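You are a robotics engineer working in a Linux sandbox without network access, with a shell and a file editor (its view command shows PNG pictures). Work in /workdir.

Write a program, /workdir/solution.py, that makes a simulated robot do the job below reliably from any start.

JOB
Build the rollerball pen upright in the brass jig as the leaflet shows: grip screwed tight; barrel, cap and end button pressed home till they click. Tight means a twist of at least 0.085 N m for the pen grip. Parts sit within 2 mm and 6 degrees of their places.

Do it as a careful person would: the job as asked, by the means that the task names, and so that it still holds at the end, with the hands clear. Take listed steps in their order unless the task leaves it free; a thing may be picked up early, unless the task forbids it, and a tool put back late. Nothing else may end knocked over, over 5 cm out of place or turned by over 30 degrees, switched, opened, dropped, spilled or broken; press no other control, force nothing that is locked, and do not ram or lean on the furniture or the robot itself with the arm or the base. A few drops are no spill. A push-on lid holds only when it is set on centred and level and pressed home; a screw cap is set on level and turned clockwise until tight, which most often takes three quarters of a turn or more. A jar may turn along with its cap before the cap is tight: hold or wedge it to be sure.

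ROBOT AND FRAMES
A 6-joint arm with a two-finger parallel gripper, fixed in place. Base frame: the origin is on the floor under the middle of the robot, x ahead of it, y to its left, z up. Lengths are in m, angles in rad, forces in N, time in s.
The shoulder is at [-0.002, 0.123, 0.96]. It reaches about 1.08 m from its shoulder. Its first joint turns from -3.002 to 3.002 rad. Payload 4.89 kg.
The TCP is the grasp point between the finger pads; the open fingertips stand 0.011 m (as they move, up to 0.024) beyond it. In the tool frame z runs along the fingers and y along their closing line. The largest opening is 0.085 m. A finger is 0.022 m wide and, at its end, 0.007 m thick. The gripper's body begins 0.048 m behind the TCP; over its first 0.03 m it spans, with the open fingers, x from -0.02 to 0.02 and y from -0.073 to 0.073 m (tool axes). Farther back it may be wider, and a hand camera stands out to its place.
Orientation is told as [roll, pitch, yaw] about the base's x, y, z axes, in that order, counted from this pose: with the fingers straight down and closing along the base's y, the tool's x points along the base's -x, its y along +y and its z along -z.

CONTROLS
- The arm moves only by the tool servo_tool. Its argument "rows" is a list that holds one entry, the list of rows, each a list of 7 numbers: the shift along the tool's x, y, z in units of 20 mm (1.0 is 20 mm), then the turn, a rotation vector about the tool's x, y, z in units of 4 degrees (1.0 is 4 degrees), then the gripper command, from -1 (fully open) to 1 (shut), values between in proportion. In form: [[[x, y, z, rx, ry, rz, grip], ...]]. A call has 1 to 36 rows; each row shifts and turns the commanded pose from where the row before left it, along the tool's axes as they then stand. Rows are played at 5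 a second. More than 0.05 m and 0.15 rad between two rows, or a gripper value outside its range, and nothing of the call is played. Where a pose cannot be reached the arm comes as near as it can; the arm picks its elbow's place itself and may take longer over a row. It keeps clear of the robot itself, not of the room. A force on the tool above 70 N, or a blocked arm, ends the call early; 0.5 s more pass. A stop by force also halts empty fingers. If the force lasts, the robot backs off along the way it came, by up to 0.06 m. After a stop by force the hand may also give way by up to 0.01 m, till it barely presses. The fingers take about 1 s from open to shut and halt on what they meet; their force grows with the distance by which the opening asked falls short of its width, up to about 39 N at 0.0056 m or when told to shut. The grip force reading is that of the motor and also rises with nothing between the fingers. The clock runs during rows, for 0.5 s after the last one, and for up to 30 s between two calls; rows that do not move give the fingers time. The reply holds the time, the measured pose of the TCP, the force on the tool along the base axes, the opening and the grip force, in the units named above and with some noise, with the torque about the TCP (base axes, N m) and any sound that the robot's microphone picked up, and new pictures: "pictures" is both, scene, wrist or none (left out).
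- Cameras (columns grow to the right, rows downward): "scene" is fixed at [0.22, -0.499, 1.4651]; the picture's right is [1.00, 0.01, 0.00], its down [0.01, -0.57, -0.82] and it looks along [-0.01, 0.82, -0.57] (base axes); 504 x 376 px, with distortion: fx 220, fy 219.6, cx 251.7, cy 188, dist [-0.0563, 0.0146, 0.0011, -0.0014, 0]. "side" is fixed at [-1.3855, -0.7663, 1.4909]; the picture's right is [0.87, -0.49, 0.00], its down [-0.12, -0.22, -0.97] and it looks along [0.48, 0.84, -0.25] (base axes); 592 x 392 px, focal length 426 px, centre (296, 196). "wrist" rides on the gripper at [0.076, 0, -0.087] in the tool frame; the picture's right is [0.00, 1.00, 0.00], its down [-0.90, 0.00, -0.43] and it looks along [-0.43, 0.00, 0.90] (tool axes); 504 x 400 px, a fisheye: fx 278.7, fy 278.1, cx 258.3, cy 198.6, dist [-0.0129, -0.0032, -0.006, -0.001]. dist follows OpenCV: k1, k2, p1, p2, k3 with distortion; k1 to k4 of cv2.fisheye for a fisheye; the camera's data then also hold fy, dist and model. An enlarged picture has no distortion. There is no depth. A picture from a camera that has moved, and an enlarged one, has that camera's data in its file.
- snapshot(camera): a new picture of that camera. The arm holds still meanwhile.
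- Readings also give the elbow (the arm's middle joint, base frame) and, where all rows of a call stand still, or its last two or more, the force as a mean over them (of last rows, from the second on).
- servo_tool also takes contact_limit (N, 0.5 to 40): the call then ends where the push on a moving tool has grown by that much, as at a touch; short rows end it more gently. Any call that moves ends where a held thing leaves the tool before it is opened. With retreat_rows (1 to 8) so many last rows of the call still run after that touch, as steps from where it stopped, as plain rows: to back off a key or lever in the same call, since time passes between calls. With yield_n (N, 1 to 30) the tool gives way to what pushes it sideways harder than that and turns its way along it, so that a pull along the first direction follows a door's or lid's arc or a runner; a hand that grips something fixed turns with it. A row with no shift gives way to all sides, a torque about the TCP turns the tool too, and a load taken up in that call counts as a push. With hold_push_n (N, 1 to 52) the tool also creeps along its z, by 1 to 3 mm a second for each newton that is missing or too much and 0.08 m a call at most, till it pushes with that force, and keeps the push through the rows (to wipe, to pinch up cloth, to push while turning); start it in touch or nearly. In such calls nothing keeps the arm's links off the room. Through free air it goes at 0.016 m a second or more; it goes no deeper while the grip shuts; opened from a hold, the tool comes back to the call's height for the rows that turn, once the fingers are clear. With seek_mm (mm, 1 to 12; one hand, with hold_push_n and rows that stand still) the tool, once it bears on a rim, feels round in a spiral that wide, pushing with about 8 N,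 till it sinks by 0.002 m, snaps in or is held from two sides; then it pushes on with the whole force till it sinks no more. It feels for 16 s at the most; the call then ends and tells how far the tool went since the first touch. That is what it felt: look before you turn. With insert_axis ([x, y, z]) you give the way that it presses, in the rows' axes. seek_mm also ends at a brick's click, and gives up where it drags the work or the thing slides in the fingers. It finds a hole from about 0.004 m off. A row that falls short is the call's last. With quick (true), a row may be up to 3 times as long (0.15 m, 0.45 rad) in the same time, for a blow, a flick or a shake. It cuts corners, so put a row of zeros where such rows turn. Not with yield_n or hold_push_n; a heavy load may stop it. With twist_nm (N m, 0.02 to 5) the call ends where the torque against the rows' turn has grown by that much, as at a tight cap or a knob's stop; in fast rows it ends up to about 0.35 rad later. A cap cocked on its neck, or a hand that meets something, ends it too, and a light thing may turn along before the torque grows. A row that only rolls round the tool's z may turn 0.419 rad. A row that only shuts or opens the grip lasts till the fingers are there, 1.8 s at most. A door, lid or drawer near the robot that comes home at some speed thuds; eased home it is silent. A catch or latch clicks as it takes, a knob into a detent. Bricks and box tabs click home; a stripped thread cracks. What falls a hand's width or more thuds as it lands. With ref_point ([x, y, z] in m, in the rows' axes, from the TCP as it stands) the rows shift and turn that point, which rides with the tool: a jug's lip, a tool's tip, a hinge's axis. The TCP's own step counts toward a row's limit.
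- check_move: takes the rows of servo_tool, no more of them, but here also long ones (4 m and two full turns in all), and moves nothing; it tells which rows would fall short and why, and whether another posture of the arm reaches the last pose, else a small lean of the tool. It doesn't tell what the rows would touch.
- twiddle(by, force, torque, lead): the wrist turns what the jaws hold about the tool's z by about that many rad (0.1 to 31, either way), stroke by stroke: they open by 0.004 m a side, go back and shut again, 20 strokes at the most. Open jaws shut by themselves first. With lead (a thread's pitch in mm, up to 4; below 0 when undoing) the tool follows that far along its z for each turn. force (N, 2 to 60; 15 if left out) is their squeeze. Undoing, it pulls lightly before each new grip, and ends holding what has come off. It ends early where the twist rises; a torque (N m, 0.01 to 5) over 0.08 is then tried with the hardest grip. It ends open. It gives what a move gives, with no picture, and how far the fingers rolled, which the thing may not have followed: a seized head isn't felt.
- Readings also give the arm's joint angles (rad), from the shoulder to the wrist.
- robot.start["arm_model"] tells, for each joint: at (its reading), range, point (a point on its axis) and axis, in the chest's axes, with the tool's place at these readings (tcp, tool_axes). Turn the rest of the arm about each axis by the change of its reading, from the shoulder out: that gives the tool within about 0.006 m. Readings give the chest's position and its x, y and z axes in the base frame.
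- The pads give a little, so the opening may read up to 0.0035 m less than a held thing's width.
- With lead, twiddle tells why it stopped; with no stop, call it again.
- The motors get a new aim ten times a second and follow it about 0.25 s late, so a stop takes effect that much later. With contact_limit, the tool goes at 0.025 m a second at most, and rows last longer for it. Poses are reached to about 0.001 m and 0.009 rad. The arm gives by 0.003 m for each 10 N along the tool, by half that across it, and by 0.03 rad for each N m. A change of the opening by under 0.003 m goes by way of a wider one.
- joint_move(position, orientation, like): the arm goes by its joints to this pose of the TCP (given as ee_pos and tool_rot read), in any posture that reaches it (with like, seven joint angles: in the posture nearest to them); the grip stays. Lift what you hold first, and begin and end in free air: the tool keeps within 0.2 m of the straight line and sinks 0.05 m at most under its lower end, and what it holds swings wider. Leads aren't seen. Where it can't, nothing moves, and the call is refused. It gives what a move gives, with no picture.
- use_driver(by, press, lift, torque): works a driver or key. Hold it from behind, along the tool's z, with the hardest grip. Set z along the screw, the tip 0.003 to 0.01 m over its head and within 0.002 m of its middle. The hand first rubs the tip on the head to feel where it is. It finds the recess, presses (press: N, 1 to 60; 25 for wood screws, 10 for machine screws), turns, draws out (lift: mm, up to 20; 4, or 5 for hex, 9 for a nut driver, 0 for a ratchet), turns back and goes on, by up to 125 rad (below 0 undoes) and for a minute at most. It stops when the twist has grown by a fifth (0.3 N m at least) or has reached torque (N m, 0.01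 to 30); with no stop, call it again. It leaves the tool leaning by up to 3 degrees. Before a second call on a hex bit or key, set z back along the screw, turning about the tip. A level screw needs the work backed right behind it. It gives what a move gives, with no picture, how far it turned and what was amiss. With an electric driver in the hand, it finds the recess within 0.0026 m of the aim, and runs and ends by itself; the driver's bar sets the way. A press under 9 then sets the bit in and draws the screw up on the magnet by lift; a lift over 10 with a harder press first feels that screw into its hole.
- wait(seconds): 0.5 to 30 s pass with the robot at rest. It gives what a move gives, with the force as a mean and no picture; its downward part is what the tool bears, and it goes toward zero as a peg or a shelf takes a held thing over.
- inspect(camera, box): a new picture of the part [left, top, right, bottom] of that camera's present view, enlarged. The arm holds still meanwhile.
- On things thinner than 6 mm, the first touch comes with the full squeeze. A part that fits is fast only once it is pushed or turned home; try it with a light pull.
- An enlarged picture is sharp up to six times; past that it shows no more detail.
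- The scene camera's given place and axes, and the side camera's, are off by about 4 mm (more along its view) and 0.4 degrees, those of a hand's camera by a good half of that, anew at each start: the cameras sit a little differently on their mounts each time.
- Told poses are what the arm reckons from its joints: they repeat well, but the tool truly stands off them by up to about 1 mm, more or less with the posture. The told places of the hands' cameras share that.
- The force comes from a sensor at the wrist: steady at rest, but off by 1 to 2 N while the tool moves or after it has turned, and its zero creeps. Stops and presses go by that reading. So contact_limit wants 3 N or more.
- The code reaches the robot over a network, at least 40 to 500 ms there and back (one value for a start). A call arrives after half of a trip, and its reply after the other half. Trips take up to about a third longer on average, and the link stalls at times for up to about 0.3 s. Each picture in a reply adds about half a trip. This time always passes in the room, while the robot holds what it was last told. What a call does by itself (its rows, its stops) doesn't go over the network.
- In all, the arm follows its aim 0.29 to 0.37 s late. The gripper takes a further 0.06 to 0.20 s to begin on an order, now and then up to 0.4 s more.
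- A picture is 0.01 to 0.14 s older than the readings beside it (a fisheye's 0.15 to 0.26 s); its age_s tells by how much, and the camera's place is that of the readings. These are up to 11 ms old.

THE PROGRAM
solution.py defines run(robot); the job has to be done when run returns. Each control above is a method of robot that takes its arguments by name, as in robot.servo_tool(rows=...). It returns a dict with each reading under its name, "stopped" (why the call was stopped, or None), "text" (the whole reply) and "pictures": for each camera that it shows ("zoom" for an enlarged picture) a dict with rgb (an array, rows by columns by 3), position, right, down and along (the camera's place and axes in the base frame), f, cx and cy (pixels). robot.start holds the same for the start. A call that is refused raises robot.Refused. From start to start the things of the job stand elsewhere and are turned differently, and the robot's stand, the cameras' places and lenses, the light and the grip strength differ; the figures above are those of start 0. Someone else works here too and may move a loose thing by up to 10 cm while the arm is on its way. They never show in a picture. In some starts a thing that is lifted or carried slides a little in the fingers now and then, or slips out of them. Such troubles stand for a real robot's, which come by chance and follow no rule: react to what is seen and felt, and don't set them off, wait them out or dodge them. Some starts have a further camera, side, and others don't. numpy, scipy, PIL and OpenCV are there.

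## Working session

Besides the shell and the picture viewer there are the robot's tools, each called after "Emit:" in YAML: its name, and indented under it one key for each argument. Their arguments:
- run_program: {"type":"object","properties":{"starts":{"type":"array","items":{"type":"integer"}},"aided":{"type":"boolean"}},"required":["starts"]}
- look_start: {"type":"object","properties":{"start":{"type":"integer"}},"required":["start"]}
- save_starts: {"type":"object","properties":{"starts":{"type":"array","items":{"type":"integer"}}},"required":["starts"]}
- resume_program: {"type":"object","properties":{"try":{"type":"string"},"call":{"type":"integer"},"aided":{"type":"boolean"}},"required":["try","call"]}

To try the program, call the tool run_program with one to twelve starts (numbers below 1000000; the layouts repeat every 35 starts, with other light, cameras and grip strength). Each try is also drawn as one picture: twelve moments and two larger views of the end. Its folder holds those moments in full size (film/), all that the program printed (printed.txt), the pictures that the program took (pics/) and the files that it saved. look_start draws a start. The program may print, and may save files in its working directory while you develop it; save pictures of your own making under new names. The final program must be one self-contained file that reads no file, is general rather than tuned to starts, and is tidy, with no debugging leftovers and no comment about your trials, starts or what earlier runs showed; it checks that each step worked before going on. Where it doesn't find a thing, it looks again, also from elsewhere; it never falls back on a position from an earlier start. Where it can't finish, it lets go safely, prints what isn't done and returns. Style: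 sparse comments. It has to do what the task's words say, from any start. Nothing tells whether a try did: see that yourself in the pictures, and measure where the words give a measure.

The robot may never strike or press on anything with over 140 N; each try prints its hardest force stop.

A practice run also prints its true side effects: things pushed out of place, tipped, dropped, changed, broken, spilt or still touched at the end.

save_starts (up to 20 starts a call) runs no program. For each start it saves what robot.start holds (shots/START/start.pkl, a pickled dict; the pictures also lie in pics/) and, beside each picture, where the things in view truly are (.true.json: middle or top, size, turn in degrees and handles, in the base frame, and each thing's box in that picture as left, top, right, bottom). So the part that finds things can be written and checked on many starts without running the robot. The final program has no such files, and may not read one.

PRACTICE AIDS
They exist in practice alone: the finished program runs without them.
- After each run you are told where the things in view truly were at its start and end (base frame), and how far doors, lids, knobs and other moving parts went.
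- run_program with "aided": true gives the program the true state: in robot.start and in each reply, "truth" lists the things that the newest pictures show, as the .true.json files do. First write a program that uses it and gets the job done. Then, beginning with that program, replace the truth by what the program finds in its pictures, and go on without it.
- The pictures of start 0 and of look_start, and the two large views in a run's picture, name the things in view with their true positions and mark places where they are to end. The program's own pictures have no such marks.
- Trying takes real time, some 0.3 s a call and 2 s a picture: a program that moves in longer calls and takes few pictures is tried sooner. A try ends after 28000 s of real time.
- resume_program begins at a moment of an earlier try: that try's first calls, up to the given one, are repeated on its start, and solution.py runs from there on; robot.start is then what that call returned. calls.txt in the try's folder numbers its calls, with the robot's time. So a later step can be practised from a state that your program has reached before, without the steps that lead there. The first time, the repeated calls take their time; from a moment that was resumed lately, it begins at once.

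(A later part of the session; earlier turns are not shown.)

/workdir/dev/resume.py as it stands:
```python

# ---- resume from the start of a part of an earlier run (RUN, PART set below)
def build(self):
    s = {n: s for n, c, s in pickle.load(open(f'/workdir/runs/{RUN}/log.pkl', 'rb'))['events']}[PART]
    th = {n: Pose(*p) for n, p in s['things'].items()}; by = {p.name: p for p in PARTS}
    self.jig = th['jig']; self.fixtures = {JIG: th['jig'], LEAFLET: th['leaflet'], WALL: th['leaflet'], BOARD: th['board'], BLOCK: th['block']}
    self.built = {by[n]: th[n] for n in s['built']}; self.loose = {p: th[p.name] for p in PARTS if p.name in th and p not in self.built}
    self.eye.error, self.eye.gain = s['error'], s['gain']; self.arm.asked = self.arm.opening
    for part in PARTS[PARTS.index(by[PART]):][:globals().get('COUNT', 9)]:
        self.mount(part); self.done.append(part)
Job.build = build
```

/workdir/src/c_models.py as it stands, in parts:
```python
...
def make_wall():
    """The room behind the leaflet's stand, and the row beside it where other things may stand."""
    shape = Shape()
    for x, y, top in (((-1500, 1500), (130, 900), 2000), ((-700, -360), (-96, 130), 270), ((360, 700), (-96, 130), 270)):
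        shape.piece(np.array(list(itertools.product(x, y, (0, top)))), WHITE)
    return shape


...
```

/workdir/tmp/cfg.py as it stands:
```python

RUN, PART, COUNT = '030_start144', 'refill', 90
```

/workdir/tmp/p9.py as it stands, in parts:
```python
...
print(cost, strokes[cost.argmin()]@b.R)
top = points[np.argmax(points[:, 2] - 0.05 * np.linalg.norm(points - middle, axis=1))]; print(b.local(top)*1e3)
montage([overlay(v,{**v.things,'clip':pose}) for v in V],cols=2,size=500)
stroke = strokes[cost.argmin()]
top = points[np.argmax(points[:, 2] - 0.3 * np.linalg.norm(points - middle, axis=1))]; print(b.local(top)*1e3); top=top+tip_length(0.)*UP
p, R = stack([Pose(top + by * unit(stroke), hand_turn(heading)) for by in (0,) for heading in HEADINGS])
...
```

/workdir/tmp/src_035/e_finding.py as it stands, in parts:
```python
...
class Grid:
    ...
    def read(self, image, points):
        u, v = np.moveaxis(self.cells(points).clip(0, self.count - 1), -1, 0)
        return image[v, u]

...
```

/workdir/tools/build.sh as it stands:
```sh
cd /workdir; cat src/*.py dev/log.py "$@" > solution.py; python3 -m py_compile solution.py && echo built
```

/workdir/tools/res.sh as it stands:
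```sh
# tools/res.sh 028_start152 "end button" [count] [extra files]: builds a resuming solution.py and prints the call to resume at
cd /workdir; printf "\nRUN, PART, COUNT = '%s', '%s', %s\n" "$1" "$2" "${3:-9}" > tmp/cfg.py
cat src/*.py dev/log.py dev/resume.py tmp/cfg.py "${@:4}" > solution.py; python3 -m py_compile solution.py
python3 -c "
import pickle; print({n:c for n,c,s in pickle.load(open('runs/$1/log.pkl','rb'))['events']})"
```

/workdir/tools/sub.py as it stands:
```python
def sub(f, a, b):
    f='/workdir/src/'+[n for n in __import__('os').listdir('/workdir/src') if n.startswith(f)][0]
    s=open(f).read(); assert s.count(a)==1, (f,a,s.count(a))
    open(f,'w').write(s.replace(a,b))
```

View /workdir/tmp/m.png

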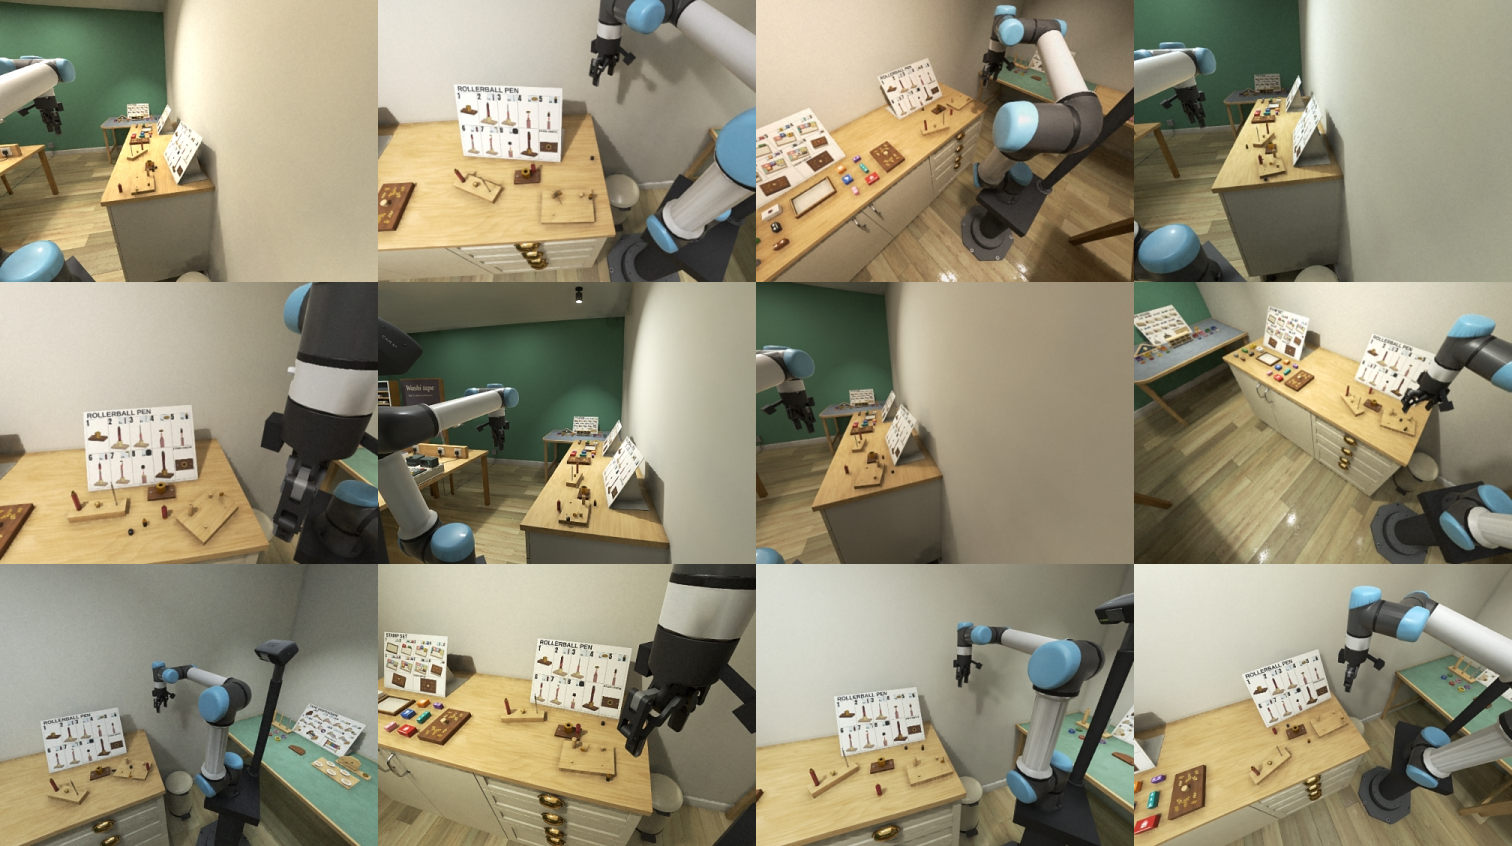

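```bash
cd /workdir; cat > tmp/e1.py <<'EOF'
exec(open('/workdir/tools/sub.py').read())
sub('c', '''    """The room behind the leaflet's stand, and the row beside it where other things may stand."""''',
 '''    """The room behind the leaflet's stand, and the row to its left where other things stand."""''')
sub('c', ", ((360, 700), (-96, 130), 270)):", "):")
sub('h', "points[:, 2] - 0.05 * np.linalg.norm", "points[:, 2] - 0.3 * np.linalg.norm")
EOF
python3 tmp/e1.py; export OMP_NUM_THREADS=1 OPENBLAS_NUM_THREADS=1; time python3 tmp/p7.py '027*,028*,030*,035*' | grep -v '^0' | cut -c1-200; time python3 tmp/p4.py barrel,refill,ring:u,grip,cap,clip,button,button:h 4
```

```text
start1 L1 [tilt 36 roll -158] direct 0.68 -27>9 w17 (0.1s)
start22 L22 [tilt 87 roll -67] D -0.59 0>0 w5 (3.1s) z 17.9 [tilt 90 roll -67] D 0.04 18>-49 w4 (2.6s) z 18.0 [tilt 90 roll 0] direct 0.29 45>-45 w17 (0.1s)
start30 L30 [tilt 88 roll -69] D 0.09 18>-51 w4 (3.3s) z 18.5 [tilt 90 roll 0] direct 0.31 45>-45 w17 (0.1s)
start7 L7 [tilt 86 roll 67] D 0.17 18>-49 w5 (2.5s) z 18.9 [tilt 90 roll -0] direct 0.38 45>-45 w17 (0.1s)
start140 L0 [tilt 87 roll 64] D 0.09 18>-46 w5 (3.7s) z 18.9 [tilt 90 roll -0] direct 0.29 45>-45 w17 (0.1s)
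start142 L2 [tilt 47 roll -98] direct -0.06 45>-2 w20 (3.6s)
start145 L5 [tilt 86 roll 69] D 0.10 18>-51 w5 (2.4s) z 18.8 [tilt 90 roll -0] direct 0.30 45>-45 w17 (0.1s)
start152 L12 [tilt 86 roll 71] D 0.10 18>-53 w5 (2.7s) z 18.7 [tilt 90 roll -0] direct 0.30 45>-45 w17 (0.1s)
start154 L14 [tilt 89 roll 55] D 0.09 9>-46 w4 (3.4s) z 18.5 [tilt 90 roll -0] direct 0.31 45>-45 w17 (0.1s)
start160 L20 [tilt 88 roll 71] D 0.10 18>-53 w5 (3.5s) z 18.5 [tilt 90 roll -0] direct 0.31 45>-45 w17 (0.1s)
start172 L32 [tilt 89 roll 58] D 0.08 9>-49 w4 (1.9s) z 18.4 [tilt 90 roll -0] direct 0.32 45>-45 w17 (0.1s)
start144 L4 [tilt 87 roll 66] D 0.12 18>-48 w5 (2.2s) z 18.7 [tilt 90 roll -0] direct 0.32 45>-45 w17 (0.1s)
start148 L8 [tilt 91 roll 54] D 0.05 0>-54 w4 (1.8s) z 18.0 [tilt 90 roll -0] direct 0.31 45>-45 w17 (0.1s)
start149 L9 [tilt 87 roll 67] direct -0.35 45>-42 w20 (3.1s)
start152 L12 [tilt 86 roll 70] D 0.11 18>-52 w5 (3.1s) z 18.8 [tilt 90 roll -0] direct 0.31 45>-45 w17 (0.1s)
start164 L24 [tilt 86 roll 70] D 0.09 18>-52 w5 (2.1s) z 18.7 [tilt 90 roll -0] direct 0.30 45>-45 w17 (0.1s)
start166 L26 [tilt 87 roll 69] D -0.57 9>9 w20 (4.7s) z 17.9 [tilt 87 roll 69] D 0.11 18>-51 w5 (2.9s) z 18.6 [tilt 90 roll -0] direct 0.32 45>-45 w17 (0.1s)
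start167 L27 [tilt 64 roll -87] FAIL drag [-21.21 -21.21   0.  ]
start144 L4 [tilt 87 roll 66] D 0.12 18>-48 w5 (2.6s) z 18.7 [tilt 90 roll -0] direct 0.32 45>-45 w17 (0.1s)
start146 L6 [tilt 88 roll 66] D 0.10 18>-48 w4 (1.7s) z 18.5 [tilt 90 roll -0] direct 0.31 45>-45 w17 (0.1s)
start150 L10 [tilt 86 roll 66] D 0.11 18>-48 w5 (2.9s) z 18.9 [tilt 90 roll -0] direct 0.31 45>-45 w17 (0.1s)
start151 L11 [tilt 86 roll 55] D 0.11 18>-37 w5 (5.3s) z 19.2 [tilt 90 roll -0] direct 0.31 45>-45 w17 (0.1s)
start153 L13 [tilt 86 roll 65] D 0.11 18>-47 w5 (2.6s) z 18.9 [tilt 90 roll -0] direct 0.31 45>-45 w17 (0.1s)
start156 L16 [tilt 87 roll 68] D 0.11 18>-50 w5 (3.2s) z 18.6 [tilt 90 roll -0] direct 0.32 45>-45 w17 (0.1s)
start157 L17 [tilt 87 roll 67] D -0.66 0>0 w5 (5.3s) z 17.9 [tilt 90 roll 67] D 0.05 18>-49 w4 (3.2s) z 18.0 [tilt 90 roll 0] direct 0.30 45>-45 w17 (0.1s)
hung [tilt 96 roll 156] FAIL drag [ 27.72 -11.48   0.  ]
barrel Counter({'detour': 28, 'direct': 3, 'fail': 1}) tmax 3.3
    D-0.07:18>18 D0.13:0>0 D-0.07:9>9 D-0.06:0>0 D-0.06:0>0 D-0.06:9>9 D-0.05:0>0 0.01:-36>54 0.06:-36>54 D0.29:0>0 D0.29:0>0 D0.07:0>0 D0.07:0>0
refill Counter({'detour': 22, 'direct': 5, 'fail': 1}) tmax 2.8
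    D0.32:0>0 D0.18:0>0 D0.30:0>0 D-0.86:0>0 D-0.84:0>0 -0.70:-36>54 D-0.84:0>0 D0.32:0>0 D0.32:0>0 D0.32:0>0 D0.32:0>0 D-0.63:0>0 -0.63:-54>36
ringu Counter({'direct': 24, 'fail': 4}) tmax 7.9
    -0.14:0>0 -0.06:9>9 -0.75:27>27 -0.16:18>18 0.25:0>0 0.26:0>0 -0.06:9>9 0.13:0>0 0.11:0>0 0.26:0>0 0.26:0>0
grip Counter({'detour': 25, 'direct': 3}) tmax 3.9
    D-0.67:18>18 D-0.75:0>0 D-0.50:9>9 D-0.11:0>0 D-0.11:0>0 D-0.10:0>0 D-0.10:0>0 D-0.10:0>0 D-0.09:0>0 D-0.09:0>0 D-0.10:9>9 D-0.08:0>0 0.00:36>-54 D-0.09:0>0
cap Counter({'detour': 15, 'direct': 13}) tmax 4.4
    D0.25:0>0 0.20:-45>45 0.37:36>-54 D0.25:0>0 D0.17:0>0 0.43:36>-54 D0.24:0>0 D0.24:0>0 0.46:36>-54 0.20:-45>45 0.46:-54>36 D0.25:0>0 D0.23:0>0 D0.25:-9>-9
clip Counter({'detour': 23, 'drag': 2, 'direct': 2, 'fail': 1}) tmax 6.1
    D0.08:27>-41 0.00:0>0 D0.08:27>-41 D0.09:0>0 D0.09:18>-50 D-0.69:0>0 D0.11:-27>-27 0.27:27>-61 D0.11:-45>-45 D0.09:18>-50 D0.10:18>-50 D0.10:0>0 D0.09:18>-50
button Counter({'detour': 22, 'direct': 4, 'drag': 2}) tmax 4.2
    D-0.29:0>0 D-0.43:-9>-9 D-0.30:0>0 D-0.29:0>0 D-0.27:0>0 D-0.29:0>0 D-0.27:0>0 D-0.27:0>0 D-0.27:0>0 -0.14:36>-54 D-0.28:9>9 D-0.28:9>9 D-0.27:0>0 -0.18:-54>36
buttonh Counter({'detour': 27, 'drag': 1}) tmax 2.6
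    D-0.67:18>-54 D-0.67:18>-54 D-0.81:-54>18 D-1.18:18>-54 D-0.67:18>-54 D-0.68:18>-54 D-0.68:18>-54 D-0.68:18>-54 D-0.72:-54>18 D-0.85:18>-54 D-0.85:18>-54 D-0.85:18>-54 D-0.82:18>-54 0.00:0>0
real	0m49.731s
user	1m19.304s
sys	0m5.679s

real	4m20.228s
user	8m9.231s
sys	0m3.159s
```

```bash
cd /workdir; rm -rf tmp/src_036; cp -r src tmp/src_036
bash tools/res.sh 035_start150 clip 2; ls runs | tail -3
```

```text
{'barrel': 82, 'refill': 108, 'trim ring': 136, 'grip': 165, 'cap': 207, 'clip': 232, 'end button': 308}
035_start155
035_start156
035_start157
```

Emit:
resume_program:
  try: "035_start150"
  call: 232
  aided: true

```text
start 150: the program ran to its end; ended at 912 s after 112 calls; force stops 0; side effects: none; picture: runs/036_start150/film.png
truly, at the start (base frame, m): ink refill middle [0.701, 0.425, 0.967], turned -99.0 degrees; trim ring middle [0.71, 0.485, 0.94], turned -99.0 degrees; pocket clip middle [0.582, 0.18, 0.925], turned -3.0 degrees; pen barrel middle [0.72, 0.544, 0.955], turned -99.0 degrees; pen cap middle [0.607, 0.23, 0.946], turned -88.0 degrees; end button middle [0.548, 0.34, 0.907], turned 179.0 degrees; peg board middle [0.548, 0.187, 0.934], turned -147.0 degrees; leaflet middle [0.845, 0.114, 1.033], turned -138.0 degrees
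truly, at the end (base frame, m): ink refill middle [0.697, 0.287, 0.977], turned -129.0 degrees; pocket clip middle [0.696, 0.286, 1.035], turned -135.0 degrees; pen barrel middle [0.696, 0.287, 0.961], turned -139.0 degrees; pen cap middle [0.697, 0.287, 1.033], turned -110.0 degrees; end button middle [0.697, 0.287, 1.061], turned -177.0 degrees; pen parts block middle [0.71, 0.485, 0.922], turned -99.0 degrees; leaflet middle [0.845, 0.114, 1.033], turned -138.0 degrees; peg board middle [0.548, 0.187, 0.934], turned -147.0 degrees; top drawer middle [0.689, 0.301, 0.779], slid to 0.0 (shut 0.0, open 0.475)
truly, parts that move: top drawer slides from 0 (shut) to 475 (open) mm: 0 at the start, 0 to 0 on the way, 0 at the end; second drawer slides from 0 (shut) to 475 (open) mm: 0 at the start, 0 to 0 on the way, 0 at the end
```

```bash
cd /workdir; cut -c1-170 runs/036_start150/say.txt
```

```text
[1 0s v0] == clip
[1 0s v0]  plan DETOUR 0.11 lean 18 -> -48 open 12.9
[5 666s v1]   fit approach q 0.74 moved [ 0.2  0.4 -0. ] turn [0.6 0.  0.6] err [1.2 0.9 0.6] tilt 87/87
[7 674s v1]  picked w 4.0 miss [0.2 0.1 0.2]
[10 685s v1]     descend 13.7 3.5 free foot [-213.9 -131.    28.7] F [-0.2, -0.5, 0.2]
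[13 691s v1]  put_down
[15 694s v1]  empty_hand
[20 708s v3]   examine clip [483.2 156.6 928.8] -> ['clip']
[20 708s v3]   search_everywhere
[20 708s v3]  find_again clip err [1.1 0.4 0.4] tilt 89/90
[20 708s v3]  plan direct 0.35 lean 45 -> -44 open 25.4
[23 718s v4]   fit approach q 0.73 moved [-0.1  0.3  0. ] turn [0.1 0.2 0.3] err [ 1.   0.7 -0. ] tilt 89/90
[28 729s v4]  picked w 17.7 miss [-0.5  0.1 -0.2]
[32 738s v5]   fit fit_grasp q 0.73 moved [ 0.4  0.3 -0. ] turn [ 0.1 -0.1  0.5] err [-1.3  1.5 -0.6] tilt 0/1
[32 738s v5]   fit fit_grasp q 0.75 moved [ 0.4  0.5 -0.8] turn [-1.2 -0.9  0.4] err [-1.1  1.3 -1.4] tilt 1/1
[32 738s v5]   fit fit_grasp q 0.81 moved [-0.1  0.3 -1.5] turn [ 0.4  0.1 -1.7] err [-1.2  1.8 -2.9] tilt 1/1
[33 738s v6]   pen off [-0.8  0.1]
[36 748s v6]    descend 37.2 3.5 free foot [ -2.5   1.9 165.2] F [0.2, 0.1, 0.1]
[40 757s v6]     descend 9.7 3.5 met foot [ -0.9   0.1 159.3] F [0.0, 0.2, 0.6]
[45 766s v6]     descend 6.6 3.5 met foot [ -1.4  -0.1 159.4] F [0.1, -0.2, 0.9]
[50 775s v6]     descend 5.9 3.5 met foot [ -0.7  -0.3 159.6] F [-0.2, 0.1, 0.5]
[55 784s v6]     descend 5.8 3.5 met foot [ -0.6   0.8 159.5] F [0.0, 0.4, 0.2]
[58 791s v6]     descend 5.8 3.5 free foot [ -1.5   0.9 156.6] F [0.0, 0.0, -0.4]
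[58 791s v6]  feel_in True
[59 794s v6]     descend 10.9 4.5 met foot [ -1.1   0.3 152.1] F [0.1, -0.2, 0.0]
[66 808s v8]    fit see_on_pen q 0.55 moved [-0.4  0.3  0.7] turn [0.3 0.1 1.5] err [0.9 0.8 0.7] tilt 0/0
[66 808s v8]  on pen 0.7 yaw -88.4
[69 818s v9]    pen off [-0.2  0.4]
[78 839s v9]  turn_clip
[82 847s v11]    fit see_on_pen q 0.75 moved [-0.1  1.   1. ] turn [-0.4  0.2 -0.7] err [0.2 0.8 1. ] tilt 0/0
[82 847s v11]  on pen 1.0 yaw -0.7
[82 847s v11] == end button
[82 847s v11]  plan direct 0.61 lean 0 -> 0 open 23.9
[85 856s v12]   fit approach q 0.37 moved [ 0.2  0.1 -0. ] turn [-0.1  0.   0. ] err [0.7 1.4 0. ] tilt 0/0
[90 866s v12]  picked w 15.2 miss [-0.4  0.1  0.7]
[93 873s v13]   fit fit_grasp q 0.57 moved [-0.3  0.2 -0. ] turn [-0.1  0.4 -0. ] err [0.5 0.7 0.6] tilt 0/0
[93 873s v13]   fit fit_grasp q 0.56 moved [-0.2  0.2 -0.1] turn [-0.3  1.3 -0. ] err [0.5 0.6 0.6] tilt 1/0
[93 873s v13]   fit fit_grasp q 0.57 moved [ 0.   0.1 -0.1] turn [-0.2  0.9  0. ] err [0.6 0.7 0.5] tilt 2/0
[94 873s v14]   pen off [-0.1  0.6]
[99 884s v14]    descend 6.8 3.5 free foot [  0.2   0.5 165.4] F [-0.3, 0.5, -0.3]
[100 888s v14]     descend 9.4 4.8 free foot [  0.2   0.7 156.1] F [-0.4, 0.0, 0.9]
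[100 888s v14]  feel_in True
[101 891s v14]       * servo_tool heard: snap None [-0.5, -0.3, 14.3]
[101 891s v14]     descend 8.4 16 free foot [ -0.1   0.2 154.5] F [-0.5, -0.3, 14.3]
[109 906s v16]    fit see_on_pen q 0.43 moved [0.  0.2 1.3] turn [0.2 0.  0. ] err [0.2 0.8 1.4] tilt 0/0
[109 906s v16]  on pen 1.3 yaw 0.0
[111 910s v16] empty_hand
[112 912s v16] end cpu 12
```

```bash
cd /workdir; bash tools/build.sh
```

```text
built
```

Emit:
run_program:
  starts: [193,194,196,198,200,203,204,206]

```text
start 193: the program ran to its end; ended at 732 s after 308 calls; force stops 0; side effects: none; picture: runs/037_start193/film.png
truly, at the start (base frame, m): ink refill middle [0.656, 0.37, 0.967], turned -133.0 degrees; trim ring middle [0.697, 0.414, 0.94], turned -133.0 degrees; pocket clip middle [0.545, 0.24, 0.926], turned 161.0 degrees; pen barrel middle [0.738, 0.458, 0.955], turned -133.0 degrees; pen grip middle [0.78, 0.227, 0.915], turned 74.0 degrees; pen cap middle [0.694, 0.32, 0.928], turned -14.0 degrees; end button middle [0.82, 0.21, 0.907], turned 107.0 degrees; peg board middle [0.554, 0.215, 0.934], turned -151.0 degrees
truly, at the end (base frame, m): ink refill middle [0.732, 0.251, 0.978], turned -135.0 degrees; pocket clip middle [0.731, 0.25, 1.035], turned -136.0 degrees; pen barrel middle [0.732, 0.251, 0.961], turned -139.0 degrees; pen cap middle [0.732, 0.251, 1.033], turned 10.0 degrees; end button middle [0.732, 0.251, 1.061], turned 116.0 degrees; pen parts block middle [0.698, 0.414, 0.922], turned -133.0 degrees; peg board middle [0.554, 0.215, 0.934], turned -151.0 degrees; leaflet middle [0.912, 0.105, 1.033], turned -136.0 degrees; top drawer middle [0.725, 0.265, 0.779], slid to 0.0 (shut 0.0, open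 0.475)
truly, parts that move: top drawer slides from 0 (shut) to 475 (open) mm: 0 at the start, 0 to 0 on the way, 0 at the end; second drawer slides from 0 (shut) to 475 (open) mm: 0 at the start, 0 to 0 on the way, 0 at the end; third drawer slides from 0 (shut) to 475 (open) mm: 0 at the start, 0 to 0 on the way, 0 at the end

start 194: the program ran to its end; ended at 807 s after 349 calls; force stops 0; side effects: none; picture: runs/037_start194/film.png
truly, at the start (base frame, m): ink refill middle [0.802, 0.293, 0.967], turned -137.0 degrees; pocket clip middle [0.606, 0.071, 0.925], turned -36.0 degrees; pen barrel middle [0.89, 0.374, 0.955], turned -137.0 degrees; pen grip middle [0.66, 0.176, 0.915], turned 112.0 degrees; pen cap middle [0.693, 0.306, 0.928], turned -27.0 degrees; end button middle [0.732, 0.12, 0.907], turned 0.0 degrees; peg board middle [0.609, 0.062, 0.934], turned -133.0 degrees
truly, at the end (base frame, m): ink refill middle [0.732, 0.181, 0.977], turned -157.0 degrees; pocket clip middle [0.731, 0.179, 1.035], turned -137.0 degrees; pen barrel middle [0.732, 0.181, 0.961], turned -140.0 degrees; pen cap middle [0.732, 0.18, 1.033], turned -37.0 degrees; end button middle [0.732, 0.18, 1.061], turned 49.0 degrees; leaflet middle [0.836, -0.015, 1.033], turned -131.0 degrees; peg board middle [0.609, 0.062, 0.934], turned -133.0 degrees; pen parts block middle [0.846, 0.334, 0.922], turned -137.0 degrees; top drawer middle [0.725, 0.195, 0.779], slid to 0.0 (shut 0.0, open 0.475)
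truly, parts that move: top drawer slides from 0 (shut) to 475 (open) mm: 0 at the start, 0 to 0 on the way, 0 at the end; second drawer slides from 0 (shut) to 475 (open) mm: 0 at the start, 0 to 0 on the way, 0 at the end; third drawer slides from 0 (shut) to 475 (open) mm: 0 at the start, 0 to 0 on the way, 0 at the end

start 196: the program ran to its end; ended at 836 s after 321 calls; force stops 0; side effects: none; picture: runs/037_start196/film.png
truly, at the start (base frame, m): ink refill middle [0.711, 0.277, 0.967], turned -142.0 degrees; pocket clip middle [0.536, 0.002, 0.926], turned -51.0 degrees; pen barrel middle [0.805, 0.352, 0.955], turned -142.0 degrees; pen grip middle [0.675, 0.03, 0.915], turned -129.0 degrees; pen cap middle [0.504, 0.094, 0.928], turned -62.0 degrees; end button middle [0.484, -0.013, 0.925], turned -122.0 degrees
truly, at the end (base frame, m): ink refill middle [0.696, 0.146, 0.977], turned -163.0 degrees; pocket clip middle [0.695, 0.145, 1.035], turned -135.0 degrees; pen barrel middle [0.696, 0.145, 0.961], turned -140.0 degrees; pen cap middle [0.696, 0.145, 1.033], turned -55.0 degrees; end button middle [0.696, 0.145, 1.061], turned -111.0 degrees; pen parts block middle [0.758, 0.315, 0.922], turned -142.0 degrees; leaflet middle [0.916, 0.071, 1.033], turned -130.0 degrees; peg board middle [0.559, 0.036, 0.934], turned -135.0 degrees; top drawer middle [0.689, 0.159, 0.779], slid to 0.0 (shut 0.0, open 0.475)
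truly, parts that move: top drawer slides from 0 (shut) to 475 (open) mm: 0 at the start, 0 to 0 on the way, 0 at the end; second drawer slides from 0 (shut) to 475 (open) mm: 0 at the start, 0 to 0 on the way, 0 at the end

start 198: the program ran to its end; ended at 734 s after 318 calls; force stops 0; side effects: none; picture: runs/037_start198/film.png
truly, at the start (base frame, m): ink refill middle [0.723, 0.372, 0.967], turned -147.0 degrees; trim ring middle [0.774, 0.404, 0.94], turned -147.0 degrees; pocket clip middle [0.486, 0.309, 0.925], turned -115.0 degrees; pen barrel middle [0.825, 0.437, 0.955], turned -147.0 degrees; pen cap middle [0.639, 0.238, 0.928], turned -116.0 degrees; end button middle [0.503, 0.246, 0.925], turned 158.0 degrees
truly, at the end (base frame, m): ink refill middle [0.625, 0.286, 0.977], turned -152.0 degrees; pocket clip middle [0.624, 0.286, 1.035], turned -134.0 degrees; pen barrel middle [0.626, 0.286, 0.961], turned -139.0 degrees; pen cap middle [0.626, 0.286, 1.033], turned -72.0 degrees; end button middle [0.626, 0.286, 1.061], turned 150.0 degrees; peg board middle [0.511, 0.327, 0.934], turned -107.0 degrees; leaflet middle [0.845, 0.209, 1.033], turned -142.0 degrees; pen parts block middle [0.774, 0.404, 0.922], turned -147.0 degrees; top drawer middle [0.619, 0.3, 0.779], slid to 0.0 (shut 0.0, open 0.475)
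truly, parts that move: top drawer slides from 0 (shut) to 475 (open) mm: 0 at the start, 0 to 0 on the way, 0 at the end; second drawer slides from 0 (shut) to 475 (open) mm: 0 at the start, 0 to 0 on the way, 0 at the end

start 200: the program ran to its end; ended at 821 s after 346 calls; force stops 0; side effects: none; picture: runs/037_start200/film.png
truly, at the start (base frame, m): ink refill middle [0.697, 0.425, 0.967], turned -142.0 degrees; trim ring middle [0.745, 0.462, 0.94], turned -142.0 degrees; pocket clip middle [0.615, 0.132, 0.926], turned -168.0 degrees; pen barrel middle [0.792, 0.498, 0.955], turned -142.0 degrees; pen grip middle [0.689, 0.188, 0.915], turned -83.0 degrees; pen cap middle [0.496, 0.267, 0.928], turned 9.0 degrees; end button middle [0.604, 0.043, 0.907], turned 14.0 degrees; peg board middle [0.535, 0.13, 0.934], turned -146.0 degrees; leaflet middle [0.863, 0.167, 1.033], turned -131.0 degrees; top drawer middle [0.654, 0.265, 0.779], slid to 0.0 (shut 0.0, open 0.475)
truly, at the end (base frame, m): ink refill middle [0.66, 0.251, 0.977], turned -166.0 degrees; pocket clip middle [0.659, 0.25, 1.035], turned -136.0 degrees; pen barrel middle [0.661, 0.251, 0.961], turned -138.0 degrees; pen cap middle [0.66, 0.251, 1.033], turned 4.0 degrees; end button middle [0.66, 0.251, 1.061], turned 33.0 degrees; leaflet middle [0.863, 0.167, 1.033], turned -131.0 degrees; peg board middle [0.535, 0.13, 0.934], turned -146.0 degrees; pen parts block middle [0.745, 0.462, 0.922], turned -142.0 degrees; top drawer middle [0.654, 0.265, 0.779], slid to 0.0 (shut 0.0, open 0.475)
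truly, parts that move: top drawer slides from 0 (shut) to 475 (open) mm: 0 at the start, 0 to 0 on the way, 0 at the end; second drawer slides from 0 (shut) to 475 (open) mm: 0 at the start, 0 to 0 on the way, 0 at the end; third drawer slides from 0 (shut) to 475 (open) mm: 0 at the start, 0 to 0 on the way, 0 at the end

start 203: the program ran to its end; ended at 758 s after 322 calls; force stops 0; side effects: none; picture: runs/037_start203/film.png
truly, at the start (base frame, m): ink refill middle [0.876, -0.267, 0.967], turned -146.0 degrees; pocket clip middle [0.581, -0.175, 0.925], turned 56.0 degrees; pen barrel middle [0.976, -0.201, 0.955], turned -146.0 degrees; pen grip middle [0.754, -0.215, 0.927], turned -110.0 degrees; pen cap middle [0.773, -0.138, 0.928], turned -94.0 degrees; end button middle [0.605, -0.118, 0.925], turned -56.0 degrees; peg board middle [0.608, -0.153, 0.934], turned -162.0 degrees; leaflet middle [0.698, -0.452, 1.033], turned -179.0 degrees
truly, at the end (base frame, m): pocket clip middle [0.745, -0.24, 1.035], turned -179.0 degrees; pen barrel middle [0.745, -0.24, 0.961], turned 177.0 degrees; pen cap middle [0.746, -0.241, 1.033], turned -109.0 degrees; end button middle [0.746, -0.241, 1.061], turned -51.0 degrees; peg board middle [0.608, -0.153, 0.934], turned -162.0 degrees; leaflet middle [0.698, -0.452, 1.033], turned -179.0 degrees; pen parts block middle [0.926, -0.234, 0.922], turned -146.0 degrees; top drawer middle [0.75, -0.225, 0.779], slid to 0.0 (shut 0.0, open 0.475)
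truly, parts that move: top drawer slides from 0 (shut) to 475 (open) mm: 0 at the start, 0 to 0 on the way, 0 at the end; second drawer slides from 0 (shut) to 475 (open) mm: 0 at the start, 0 to 0 on the way, 0 at the end; third drawer slides from 0 (shut) to 475 (open) mm: 0 at the start, 0 to 0 on the way, 0 at the end
clip: a move ended early (stopped in row 28: the held thing left the tool; the commanded pose is now the measured one)

start 204: the program ran to its end; ended at 848 s after 336 calls; force stops 0; side effects: none; picture: runs/037_start204/film.png
truly, at the start (base frame, m): ink refill middle [0.63, 0.358, 0.967], turned -162.0 degrees; pocket clip middle [0.509, 0.069, 0.926], turned 107.0 degrees; pen barrel middle [0.744, 0.395, 0.955], turned -162.0 degrees; pen grip middle [0.456, 0.145, 0.933], turned 105.0 degrees; pen cap middle [0.769, 0.233, 0.928], turned -159.0 degrees; end button middle [0.52, 0.139, 0.925], turned 57.0 degrees; peg board middle [0.516, 0.154, 0.934], turned -121.0 degrees
truly, at the end (base frame, m): ink refill middle [0.661, 0.251, 0.977], turned -170.0 degrees; pocket clip middle [0.661, 0.251, 1.035], turned -135.0 degrees; pen barrel middle [0.661, 0.251, 0.961], turned 161.0 degrees; pen cap middle [0.662, 0.251, 1.033], turned -163.0 degrees; end button middle [0.662, 0.251, 1.061], turned 68.0 degrees; pen parts block middle [0.687, 0.376, 0.922], turned -162.0 degrees; peg board middle [0.516, 0.154, 0.934], turned -121.0 degrees; leaflet middle [0.836, 0.081, 1.033], turned -134.0 degrees; top drawer middle [0.654, 0.265, 0.779], slid to 0.0 (shut 0.0, open 0.475)
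truly, parts that move: top drawer slides from 0 (shut) to 475 (open) mm: 0 at the start, 0 to 0 on the way, 0 at the end; second drawer slides from 0 (shut) to 475 (open) mm: 0 at the start, 0 to 0 on the way, 0 at the end

start 206: the program ran to its end; ended at 832 s after 353 calls; force stops 0; side effects: none; picture: runs/037_start206/film.png
truly, at the start (base frame, m): ink refill middle [0.847, 0.282, 0.967], turned -119.0 degrees; pocket clip middle [0.589, 0.211, 0.925], turned -151.0 degrees; pen barrel middle [0.905, 0.387, 0.955], turned -119.0 degrees; pen grip middle [0.457, 0.213, 0.915], turned -127.0 degrees; pen cap middle [0.666, 0.191, 0.94], turned 101.0 degrees; end button middle [0.668, 0.065, 0.907], turned 82.0 degrees; peg board middle [0.556, 0.224, 0.934], turned -129.0 degrees; leaflet middle [0.874, 0.058, 1.033], turned -138.0 degrees; top drawer middle [0.69, 0.23, 0.779], slid to 0.0 (shut 0.0, open 0.475); pen parts block middle [0.876, 0.335, 0.922], turned -119.0 degrees
truly, at the end (base frame, m): ink refill middle [0.696, 0.216, 0.977], turned -138.0 degrees; pocket clip middle [0.696, 0.216, 1.035], turned -134.0 degrees; pen barrel middle [0.697, 0.216, 0.961], turned -139.0 degrees; pen cap middle [0.697, 0.216, 1.033], turned 87.0 degrees; end button middle [0.697, 0.216, 1.061], turned 109.0 degrees; peg board middle [0.556, 0.224, 0.934], turned -129.0 degrees; leaflet middle [0.874, 0.058, 1.033], turned -138.0 degrees; pen parts block middle [0.876, 0.335, 0.922], turned -119.0 degrees; top drawer middle [0.69, 0.23, 0.779], slid to 0.0 (shut 0.0, open 0.475)
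truly, parts that move: top drawer slides from 0 (shut) to 475 (open) mm: 0 at the start, 0 to 0 on the way, 0 at the end; second drawer slides from 0 (shut) to 475 (open) mm: 0 at the start, 0 to 0 on the way, 0 at the end
```

```bash
cd /workdir; python3 tools/rep.py 037 12 | cut -c1-200
```

```text
## 037_start193 (L18) ok [308 732s v84] end cpu 60 blocks {'grip': 1, 'clip': 1} turns 1
    164 339s v56 grip: fit approach q 0.19 moved [ 0.4 -0.2 -0. ] turn [ 0.2 0.1 -0. ]
    238 584s v69 clip: put_down
## 037_start194 (L19) ok [349 807s v91] end cpu 59 blocks {'grip': 1, 'clip': 2} turns 1
    212 538s v65 cap: fit fit_grasp q 0.18 moved [ 0.2 -0.4 -0. ] turn [0.2 0.1 0. ]
    212 538s v65 cap: fit fit_grasp q 0.19 moved [ 1.1 -0.3 -1.4] turn [0.4 0.6 0. ]
    212 538s v65 cap: fit fit_grasp q 0.19 moved [ 0.4 0.1 -0.6] turn [0.1 0.2 0. ]
    242 598s v69 clip: put_down
    252 618s v72 clip: fit approach q 0.0 moved [ 0. -0.1 0. ] turn [-0. 0. 0.]
## 037_start196 (L21) ok [321 836s v84] end cpu 63 blocks {'grip': 1, 'clip': 1} turns 1
    246 671s v69 clip: put_down
## 037_start198 (L23) ok [318 734s v85] end cpu 64 blocks {'grip': 1, 'clip': 2} turns 1
    237 584s v69 clip: put_down
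## 037_start200 (L25) ok [346 821s v84] end cpu 62 blocks {'ring': 4, 'grip': 1} turns 1
    181 385s v56 grip: fit approach q 0.18 moved [ 0.3 -0.1 0. ] turn [-0.2 0.2 0. ]
    266 662s v69 clip: put_down
## 037_start203 (L28) ok [322 758s v88] end cpu 61 blocks {'grip': 1} turns 1
    237 593s v69 clip: * servo_tool stopped in row 28: the held thing left the tool; the commanded pose is now the measured one [-5.1, 0.4, -1.6]
    237 593s v69 clip: MOVE RAISED a move ended early (stopped in row 28: the held thing left t goal [ 592. -176.8 956.3] lean -42 roll 65 easy True miss [-0.9 -2.6 3.5] 30 q [-48.5 13.7 
    237 593s v69 clip: put_down RAISED Trouble('a move ended early (stopped in row 28: the held thing left the tool; the commanded pose is now the measured one)')
## 037_start204 (L29) ok [336 848s v85] end cpu 66 blocks {'grip': 1, 'clip': 1} turns 1
    246 652s v69 clip: fit approach q 0.59 moved [ 0.9 -2.7 -0. ] turn [-0.4 0.5 -0.3]
    260 686s v70 clip: put_down
## 037_start206 (L31) ok [353 832s v87] end cpu 68 blocks {'refill': 1, 'grip': 1, 'clip': 2} turns 1
    252 632s v69 clip: put_down
    271 672s v72 clip: put_down
```

View /workdir/runs/037_start203/film.png

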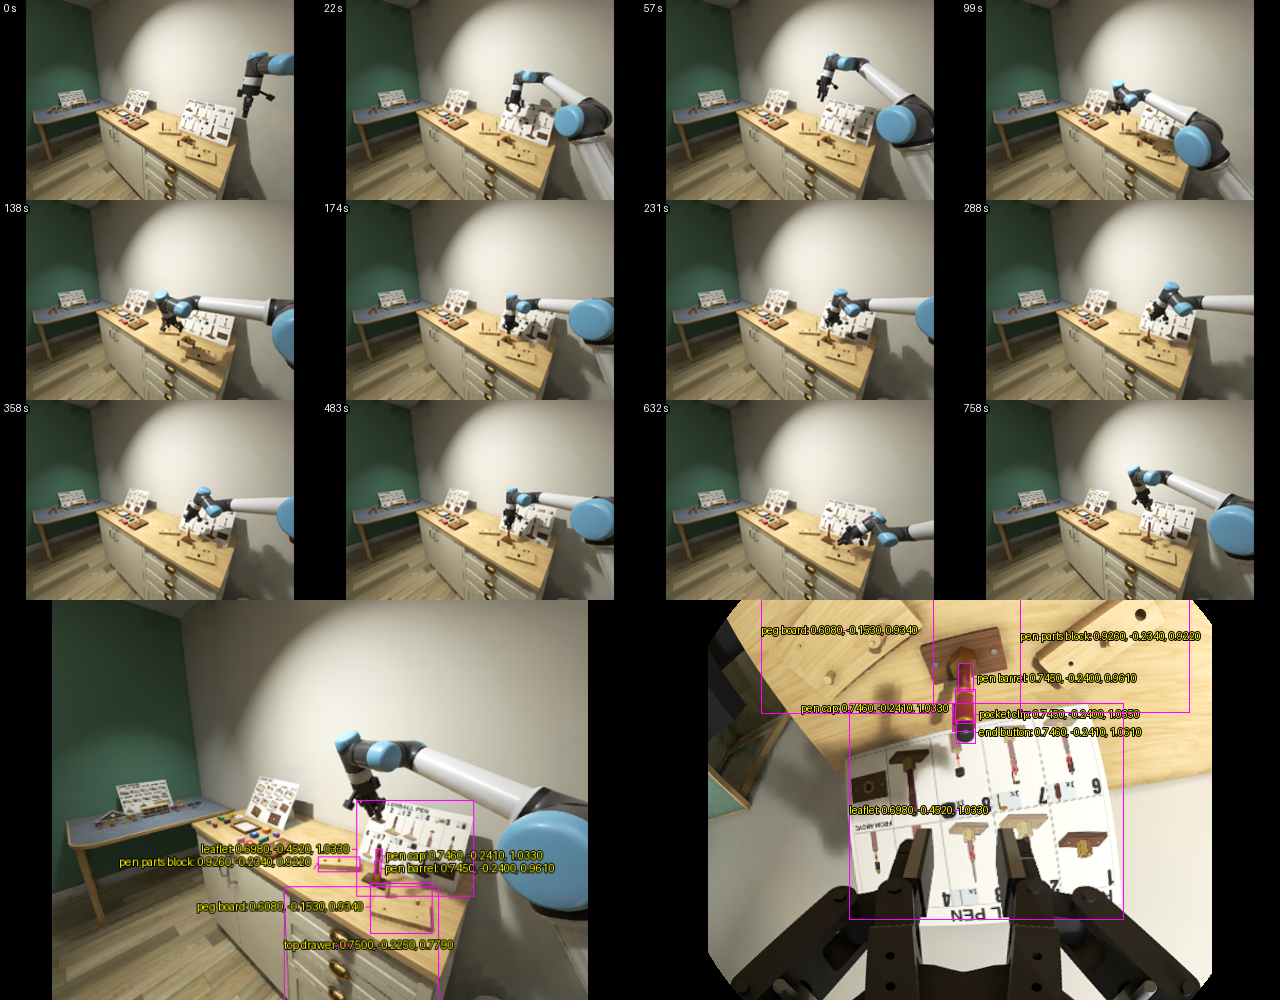

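```bash
cd /workdir; for f in $(grep -l "left the tool" runs/*/say.txt); do echo "#### $f"; grep -B4 -A7 -m1 "left the tool" $f | grep -v "fit fit_grasp" | cut -c1-230; done
```

```text
#### runs/027_start22/say.txt
[254 626s v68] == clip
[254 626s v68]  plan DETOUR -0.02 lean 0 -> 0 open 12.6
[257 635s v69]   fit approach q 0.89 moved [-0.1 -0.1  0. ] turn [-0.4 -0.  -0.2] err [-0.4 -0.3 -1. ] tilt 88/87
[263 646s v69]  picked w 4.0 miss [ 0.1  0.4 -0.1]
[265 650s v69]      * servo_tool  stopped in row 9: the held thing left the tool; the commanded pose is now the measured one [-0.3, -2.1, -0.9]
[265 650s v69]  put_down RAISED Trouble('a move ended early (stopped in row 9: the held thing left the tool; the commanded pose is now the measured one)')
[267 653s v69]  empty_hand
[273 670s v71]   examine clip [700.7 263.8 899. ] -> ['clip']
[273 670s v71]   search_everywhere
[273 670s v71]  find_again clip err [-2.  -0.5 -1. ] tilt 68/64
[273 670s v71]  plan DETOUR 0.44 lean 0 -> 0 open 26.8
[276 677s v72]   fit approach q 0.2 moved [0.3 0.1 0. ] turn [-0.  -0.   1.2] err [-1.4 -0.3 -1. ] tilt 68/64
#### runs/027_start32/say.txt
[177 474s v63]   search_everywhere
[177 474s v63]  find_again refill err [ 4.1  4.7 -0.3] tilt 90/90
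[177 474s v63]  plan DETOUR -1.25 lean 0 -> 0 open 13.0
[180 484s v64]   fit approach q 0.53 moved [ 1.3 -0.2 -0. ] turn [ 0.1 -0.1 -0.2] err [ 5.4  4.5 -0.4] tilt 90/90
[186 499s v64]      * servo_tool  stopped in row 2: the held thing left the tool; the commanded pose is now the measured one [0.0, 0.2, 1.5]
[186 499s v64]  pick RAISED Trouble('the fingers missed the refill')
[189 505s v64]  empty_hand
[194 518s v66]   examine refill [682.3 203.6 902.2] -> ['refill']
[194 518s v66]   search_everywhere
[194 518s v66]  find_again refill err [ 4.5  4.3 -0.6] tilt 90/90
[194 518s v66]  plan DETOUR -1.25 lean 0 -> 0 open 13.0
[197 529s v67]   fit approach q 0.56 moved [ 0.9 -0.4 -0. ] turn [ 0.1 -0.1 -0.2] err [ 5.3  3.9 -0.6] tilt 90/90
#### runs/028_start160/say.txt
[84 201s v38] == barrel
[84 201s v38]  plan direct 0.92 lean 9 -> 9 open 22.4
[87 208s v39]   fit approach q 0.48 moved [ 0.4 -0.4 -0. ] turn [-0.3  0.  -1.9] err [-0.   0.  -0.1] tilt 0/0
[90 215s v39]  picked w 13.9 miss [ 0.1 -0.4 -0.5]
[92 220s v39]     * servo_tool  stopped in row 13: the held thing left the tool; the commanded pose is now the measured one [-0.1, -0.3, 0.3]
[94 224s v39]  empty_hand
[98 232s v41]   examine barrel [765.3 189.6 899.7] -> []
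[106 250s v45]   examine barrel [758.1 322.9 905.7] -> []
[110 257s v47]   examine barrel [791.3 251.6 906.7] -> ['barrel']
[110 257s v47]   search_everywhere
[110 257s v47]  find_again barrel err [-0.8 -1.2  0.3] tilt 0/0
[110 257s v47]  plan direct 0.99 lean 0 -> 0 open 22.2
#### runs/030_start144/say.txt
[121 289s v44] == refill
[121 289s v44]  plan direct 0.97 lean 0 -> 0 open 14.2
[124 297s v45]   fit approach q 1.05 moved [-0.2 -0.3 -0. ] turn [0.2 0.  0. ] err [-0.2  1.4 -0.5] tilt 0/0
[128 306s v45]  picked w 5.9 miss [0.5 0.  0.4]
[130 311s v45]     * servo_tool  stopped in row 9: the held thing left the tool; the commanded pose is now the measured one [0.2, 0.6, 0.2]
[130 311s v45]  MOVE RAISED a move ended early (stopped in row 9: the held thing left th goal [ 660.2  297.8 1137.5] lean 0 roll -1 easy True miss [-0.4  0.1 -0.5] 0 q [14.9 22.5  0.  63.8 86.8 90.  -1.4] t: 311.4
[132 315s v45]  empty_hand
[136 323s v47]   examine refill [659.8 297.9 899. ] -> []
[144 341s v51]   examine refill [745.  382.3 905. ] -> []
[148 349s v53]   examine refill [676.8 362.9 902. ] -> ['refill']
[148 349s v53]   search_everywhere
[148 349s v53]  find_again refill err [-0.2 -2.3  6.4] tilt 82/90
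#### runs/030_start166/say.txt
[315 791s v81]     descend 9.3 4.5 met foot [  0.4   0.7 152.3] F [-0.2, -0.1, 0.7]
[322 805s v83]    fit see_on_pen q 0.68 moved [0.  0.9 0.7] turn [ -0.1   0.2 -16.8] err [-0.8  1.1  0.3] tilt 0/0
[322 805s v83]  on pen 0.7 yaw -16.9
[325 812s v84]    pen off [0.1 0.2]
[328 818s v84]      * servo_tool  stopped in row 2: the held thing left the tool; the commanded pose is now the measured one [0.4, -0.5, -0.1]
[332 825s v84]  turn_clip
[336 832s v86]    fit see_on_pen q 0.6 moved [-0.8  1.2  1. ] turn [ -0.2   0.1 -17.9] err [-0.6  1.4  0.7] tilt 0/0
[336 832s v86]  on pen 1.0 yaw -17.9
[339 839s v87]    pen off [-0.4  0.8]
[348 855s v87]  turn_clip
[352 862s v89]    fit see_on_pen q 0.78 moved [-0.6  1.3  0.8] turn [-0.3  0.  -1.3] err [-0.2  1.2  0.5] tilt 0/0
[352 862s v89]  on pen 0.8 yaw -1.3
#### runs/035_start144/say.txt
[331 880s v85]  find_again clip err [-0.3  1.3 -1.2] tilt 86/87
[331 880s v85]  plan direct 0.16 lean 36 -> -50 open 27.7
[334 886s v86]   fit approach q 0.7 moved [ 0.4 -0.8  0. ] turn [-0.   0.1  0.2] err [ 0.1  0.5 -0.6] tilt 86/87
[339 897s v86]  picked w 16.8 miss [-0.2  0.7  0.2]
[341 904s v86]     * servo_tool  stopped in row 24: the held thing left the tool; the commanded pose is now the measured one [1.2, -1.9, 4.3]
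[341 904s v86]  MOVE RAISED a move ended early (stopped in row 24: the held thing left t goal [ 585.8  325.2 1084. ] lean -50 roll -104 easy True miss [ 14.1  13.7 -40.6] 44 q [ 35.5  20.4   0.   95.3 128.4 135.1 -62.4] t: 903.8
[343 907s v86]  empty_hand
[348 920s v88]   examine clip [613.1 326.9 899.1] -> []
[356 940s v92]   examine clip [621.1 370.9 907.8] -> ['clip']
[356 940s v92]   search_everywhere
[356 940s v92]  find_again clip err [-0.1  1.7 -1.3] tilt 180/180
[356 940s v92]  plan DETOUR -1.37 lean 18 -> -54 open 24.4
#### runs/035_start157/say.txt
[279 687s v74]     descend 9.9 3.5 met foot [  0.2  -0.2 163.5] F [1.3, -0.5, 0.6]
[284 695s v74]     descend 10.0 3.5 met foot [ -0.6  -1.  163.4] F [0.4, 0.2, 0.4]
[289 702s v74]     descend 9.5 3.5 met foot [  0.2   0.5 163.6] F [-0.2, 0.6, 0.5]
[294 710s v74]     descend 10.0 3.5 met foot [ -0.2  -0.  163.4] F [-0.1, -0.2, 0.7]
[296 712s v74]      * servo_tool heard: thud stopped in row 3: the held thing left the tool; the commanded pose is now the measured one [-0.3, 0.1, 0.1]
[296 712s v74]   MOVE RAISED a move ended early (stopped in row 3: the held thing left th goal [ 630.   306.4 1076.7] lean -51 roll -34 easy True miss [ 0.1 -0.5  0.3] 0 q [ 29.1  44.7   0.   41.   47.2 126.6 -33.6] t: 712.1
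[296 712s v74]  feel_in RAISED Trouble('a move ended early (stopped in row 3: the held thing left the tool; the commanded pose is now the measured one)')
[299 717s v74]  empty_hand
[303 725s v76]    fit see_on_pen q 0.0 moved [-0.9  0.5  1.3] turn [0.1 0.  7.2] err [133.6  48.8 124. ] tilt 0/95
[307 740s v78]    fit see_on_pen q 0.0 moved [-0.9  0.4  1.1] turn [0.2 0.1 6. ] err [133.6  48.8 123.8] tilt 0/95
[307 740s v78]  on pen None yaw 120.1
[311 752s v80]   examine clip [625.4 287.5 898.7] -> []
#### runs/037_start203/say.txt
[229 568s v68] == clip
[229 568s v68]  plan DETOUR 0.09 lean 27 -> -42 open 11.6
[232 579s v69]   fit approach q 0.83 moved [ 0.2 -0.3 -0. ] turn [-0.   0.1  0.5] 
[235 585s v69]  picked w 4.1 miss [-0.3  0.1  0.1]
[237 593s v69]      * servo_tool  stopped in row 28: the held thing left the tool; the commanded pose is now the measured one [-5.1, 0.4, -1.6]
[237 593s v69]   MOVE RAISED a move ended early (stopped in row 28: the held thing left t goal [ 592.  -176.8  956.3] lean -42 roll 65 easy True miss [-0.9 -2.6  3.5] 30 q [-48.5  13.7   0.  107.  106.2  53.1  36.3] t: 592.9
[237 593s v69]  put_down RAISED Trouble('a move ended early (stopped in row 28: the held thing left the tool; the commanded pose is now the measured one)')
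[240 597s v69]  empty_hand
[245 609s v71]   examine clip [ 600.  -166.6  899.2] -> []
[253 624s v75]   examine clip [ 636.5 -164.6  925.9] -> ['clip']
[253 624s v75]   search_everywhere
[253 624s v75]  find_again clip 
```

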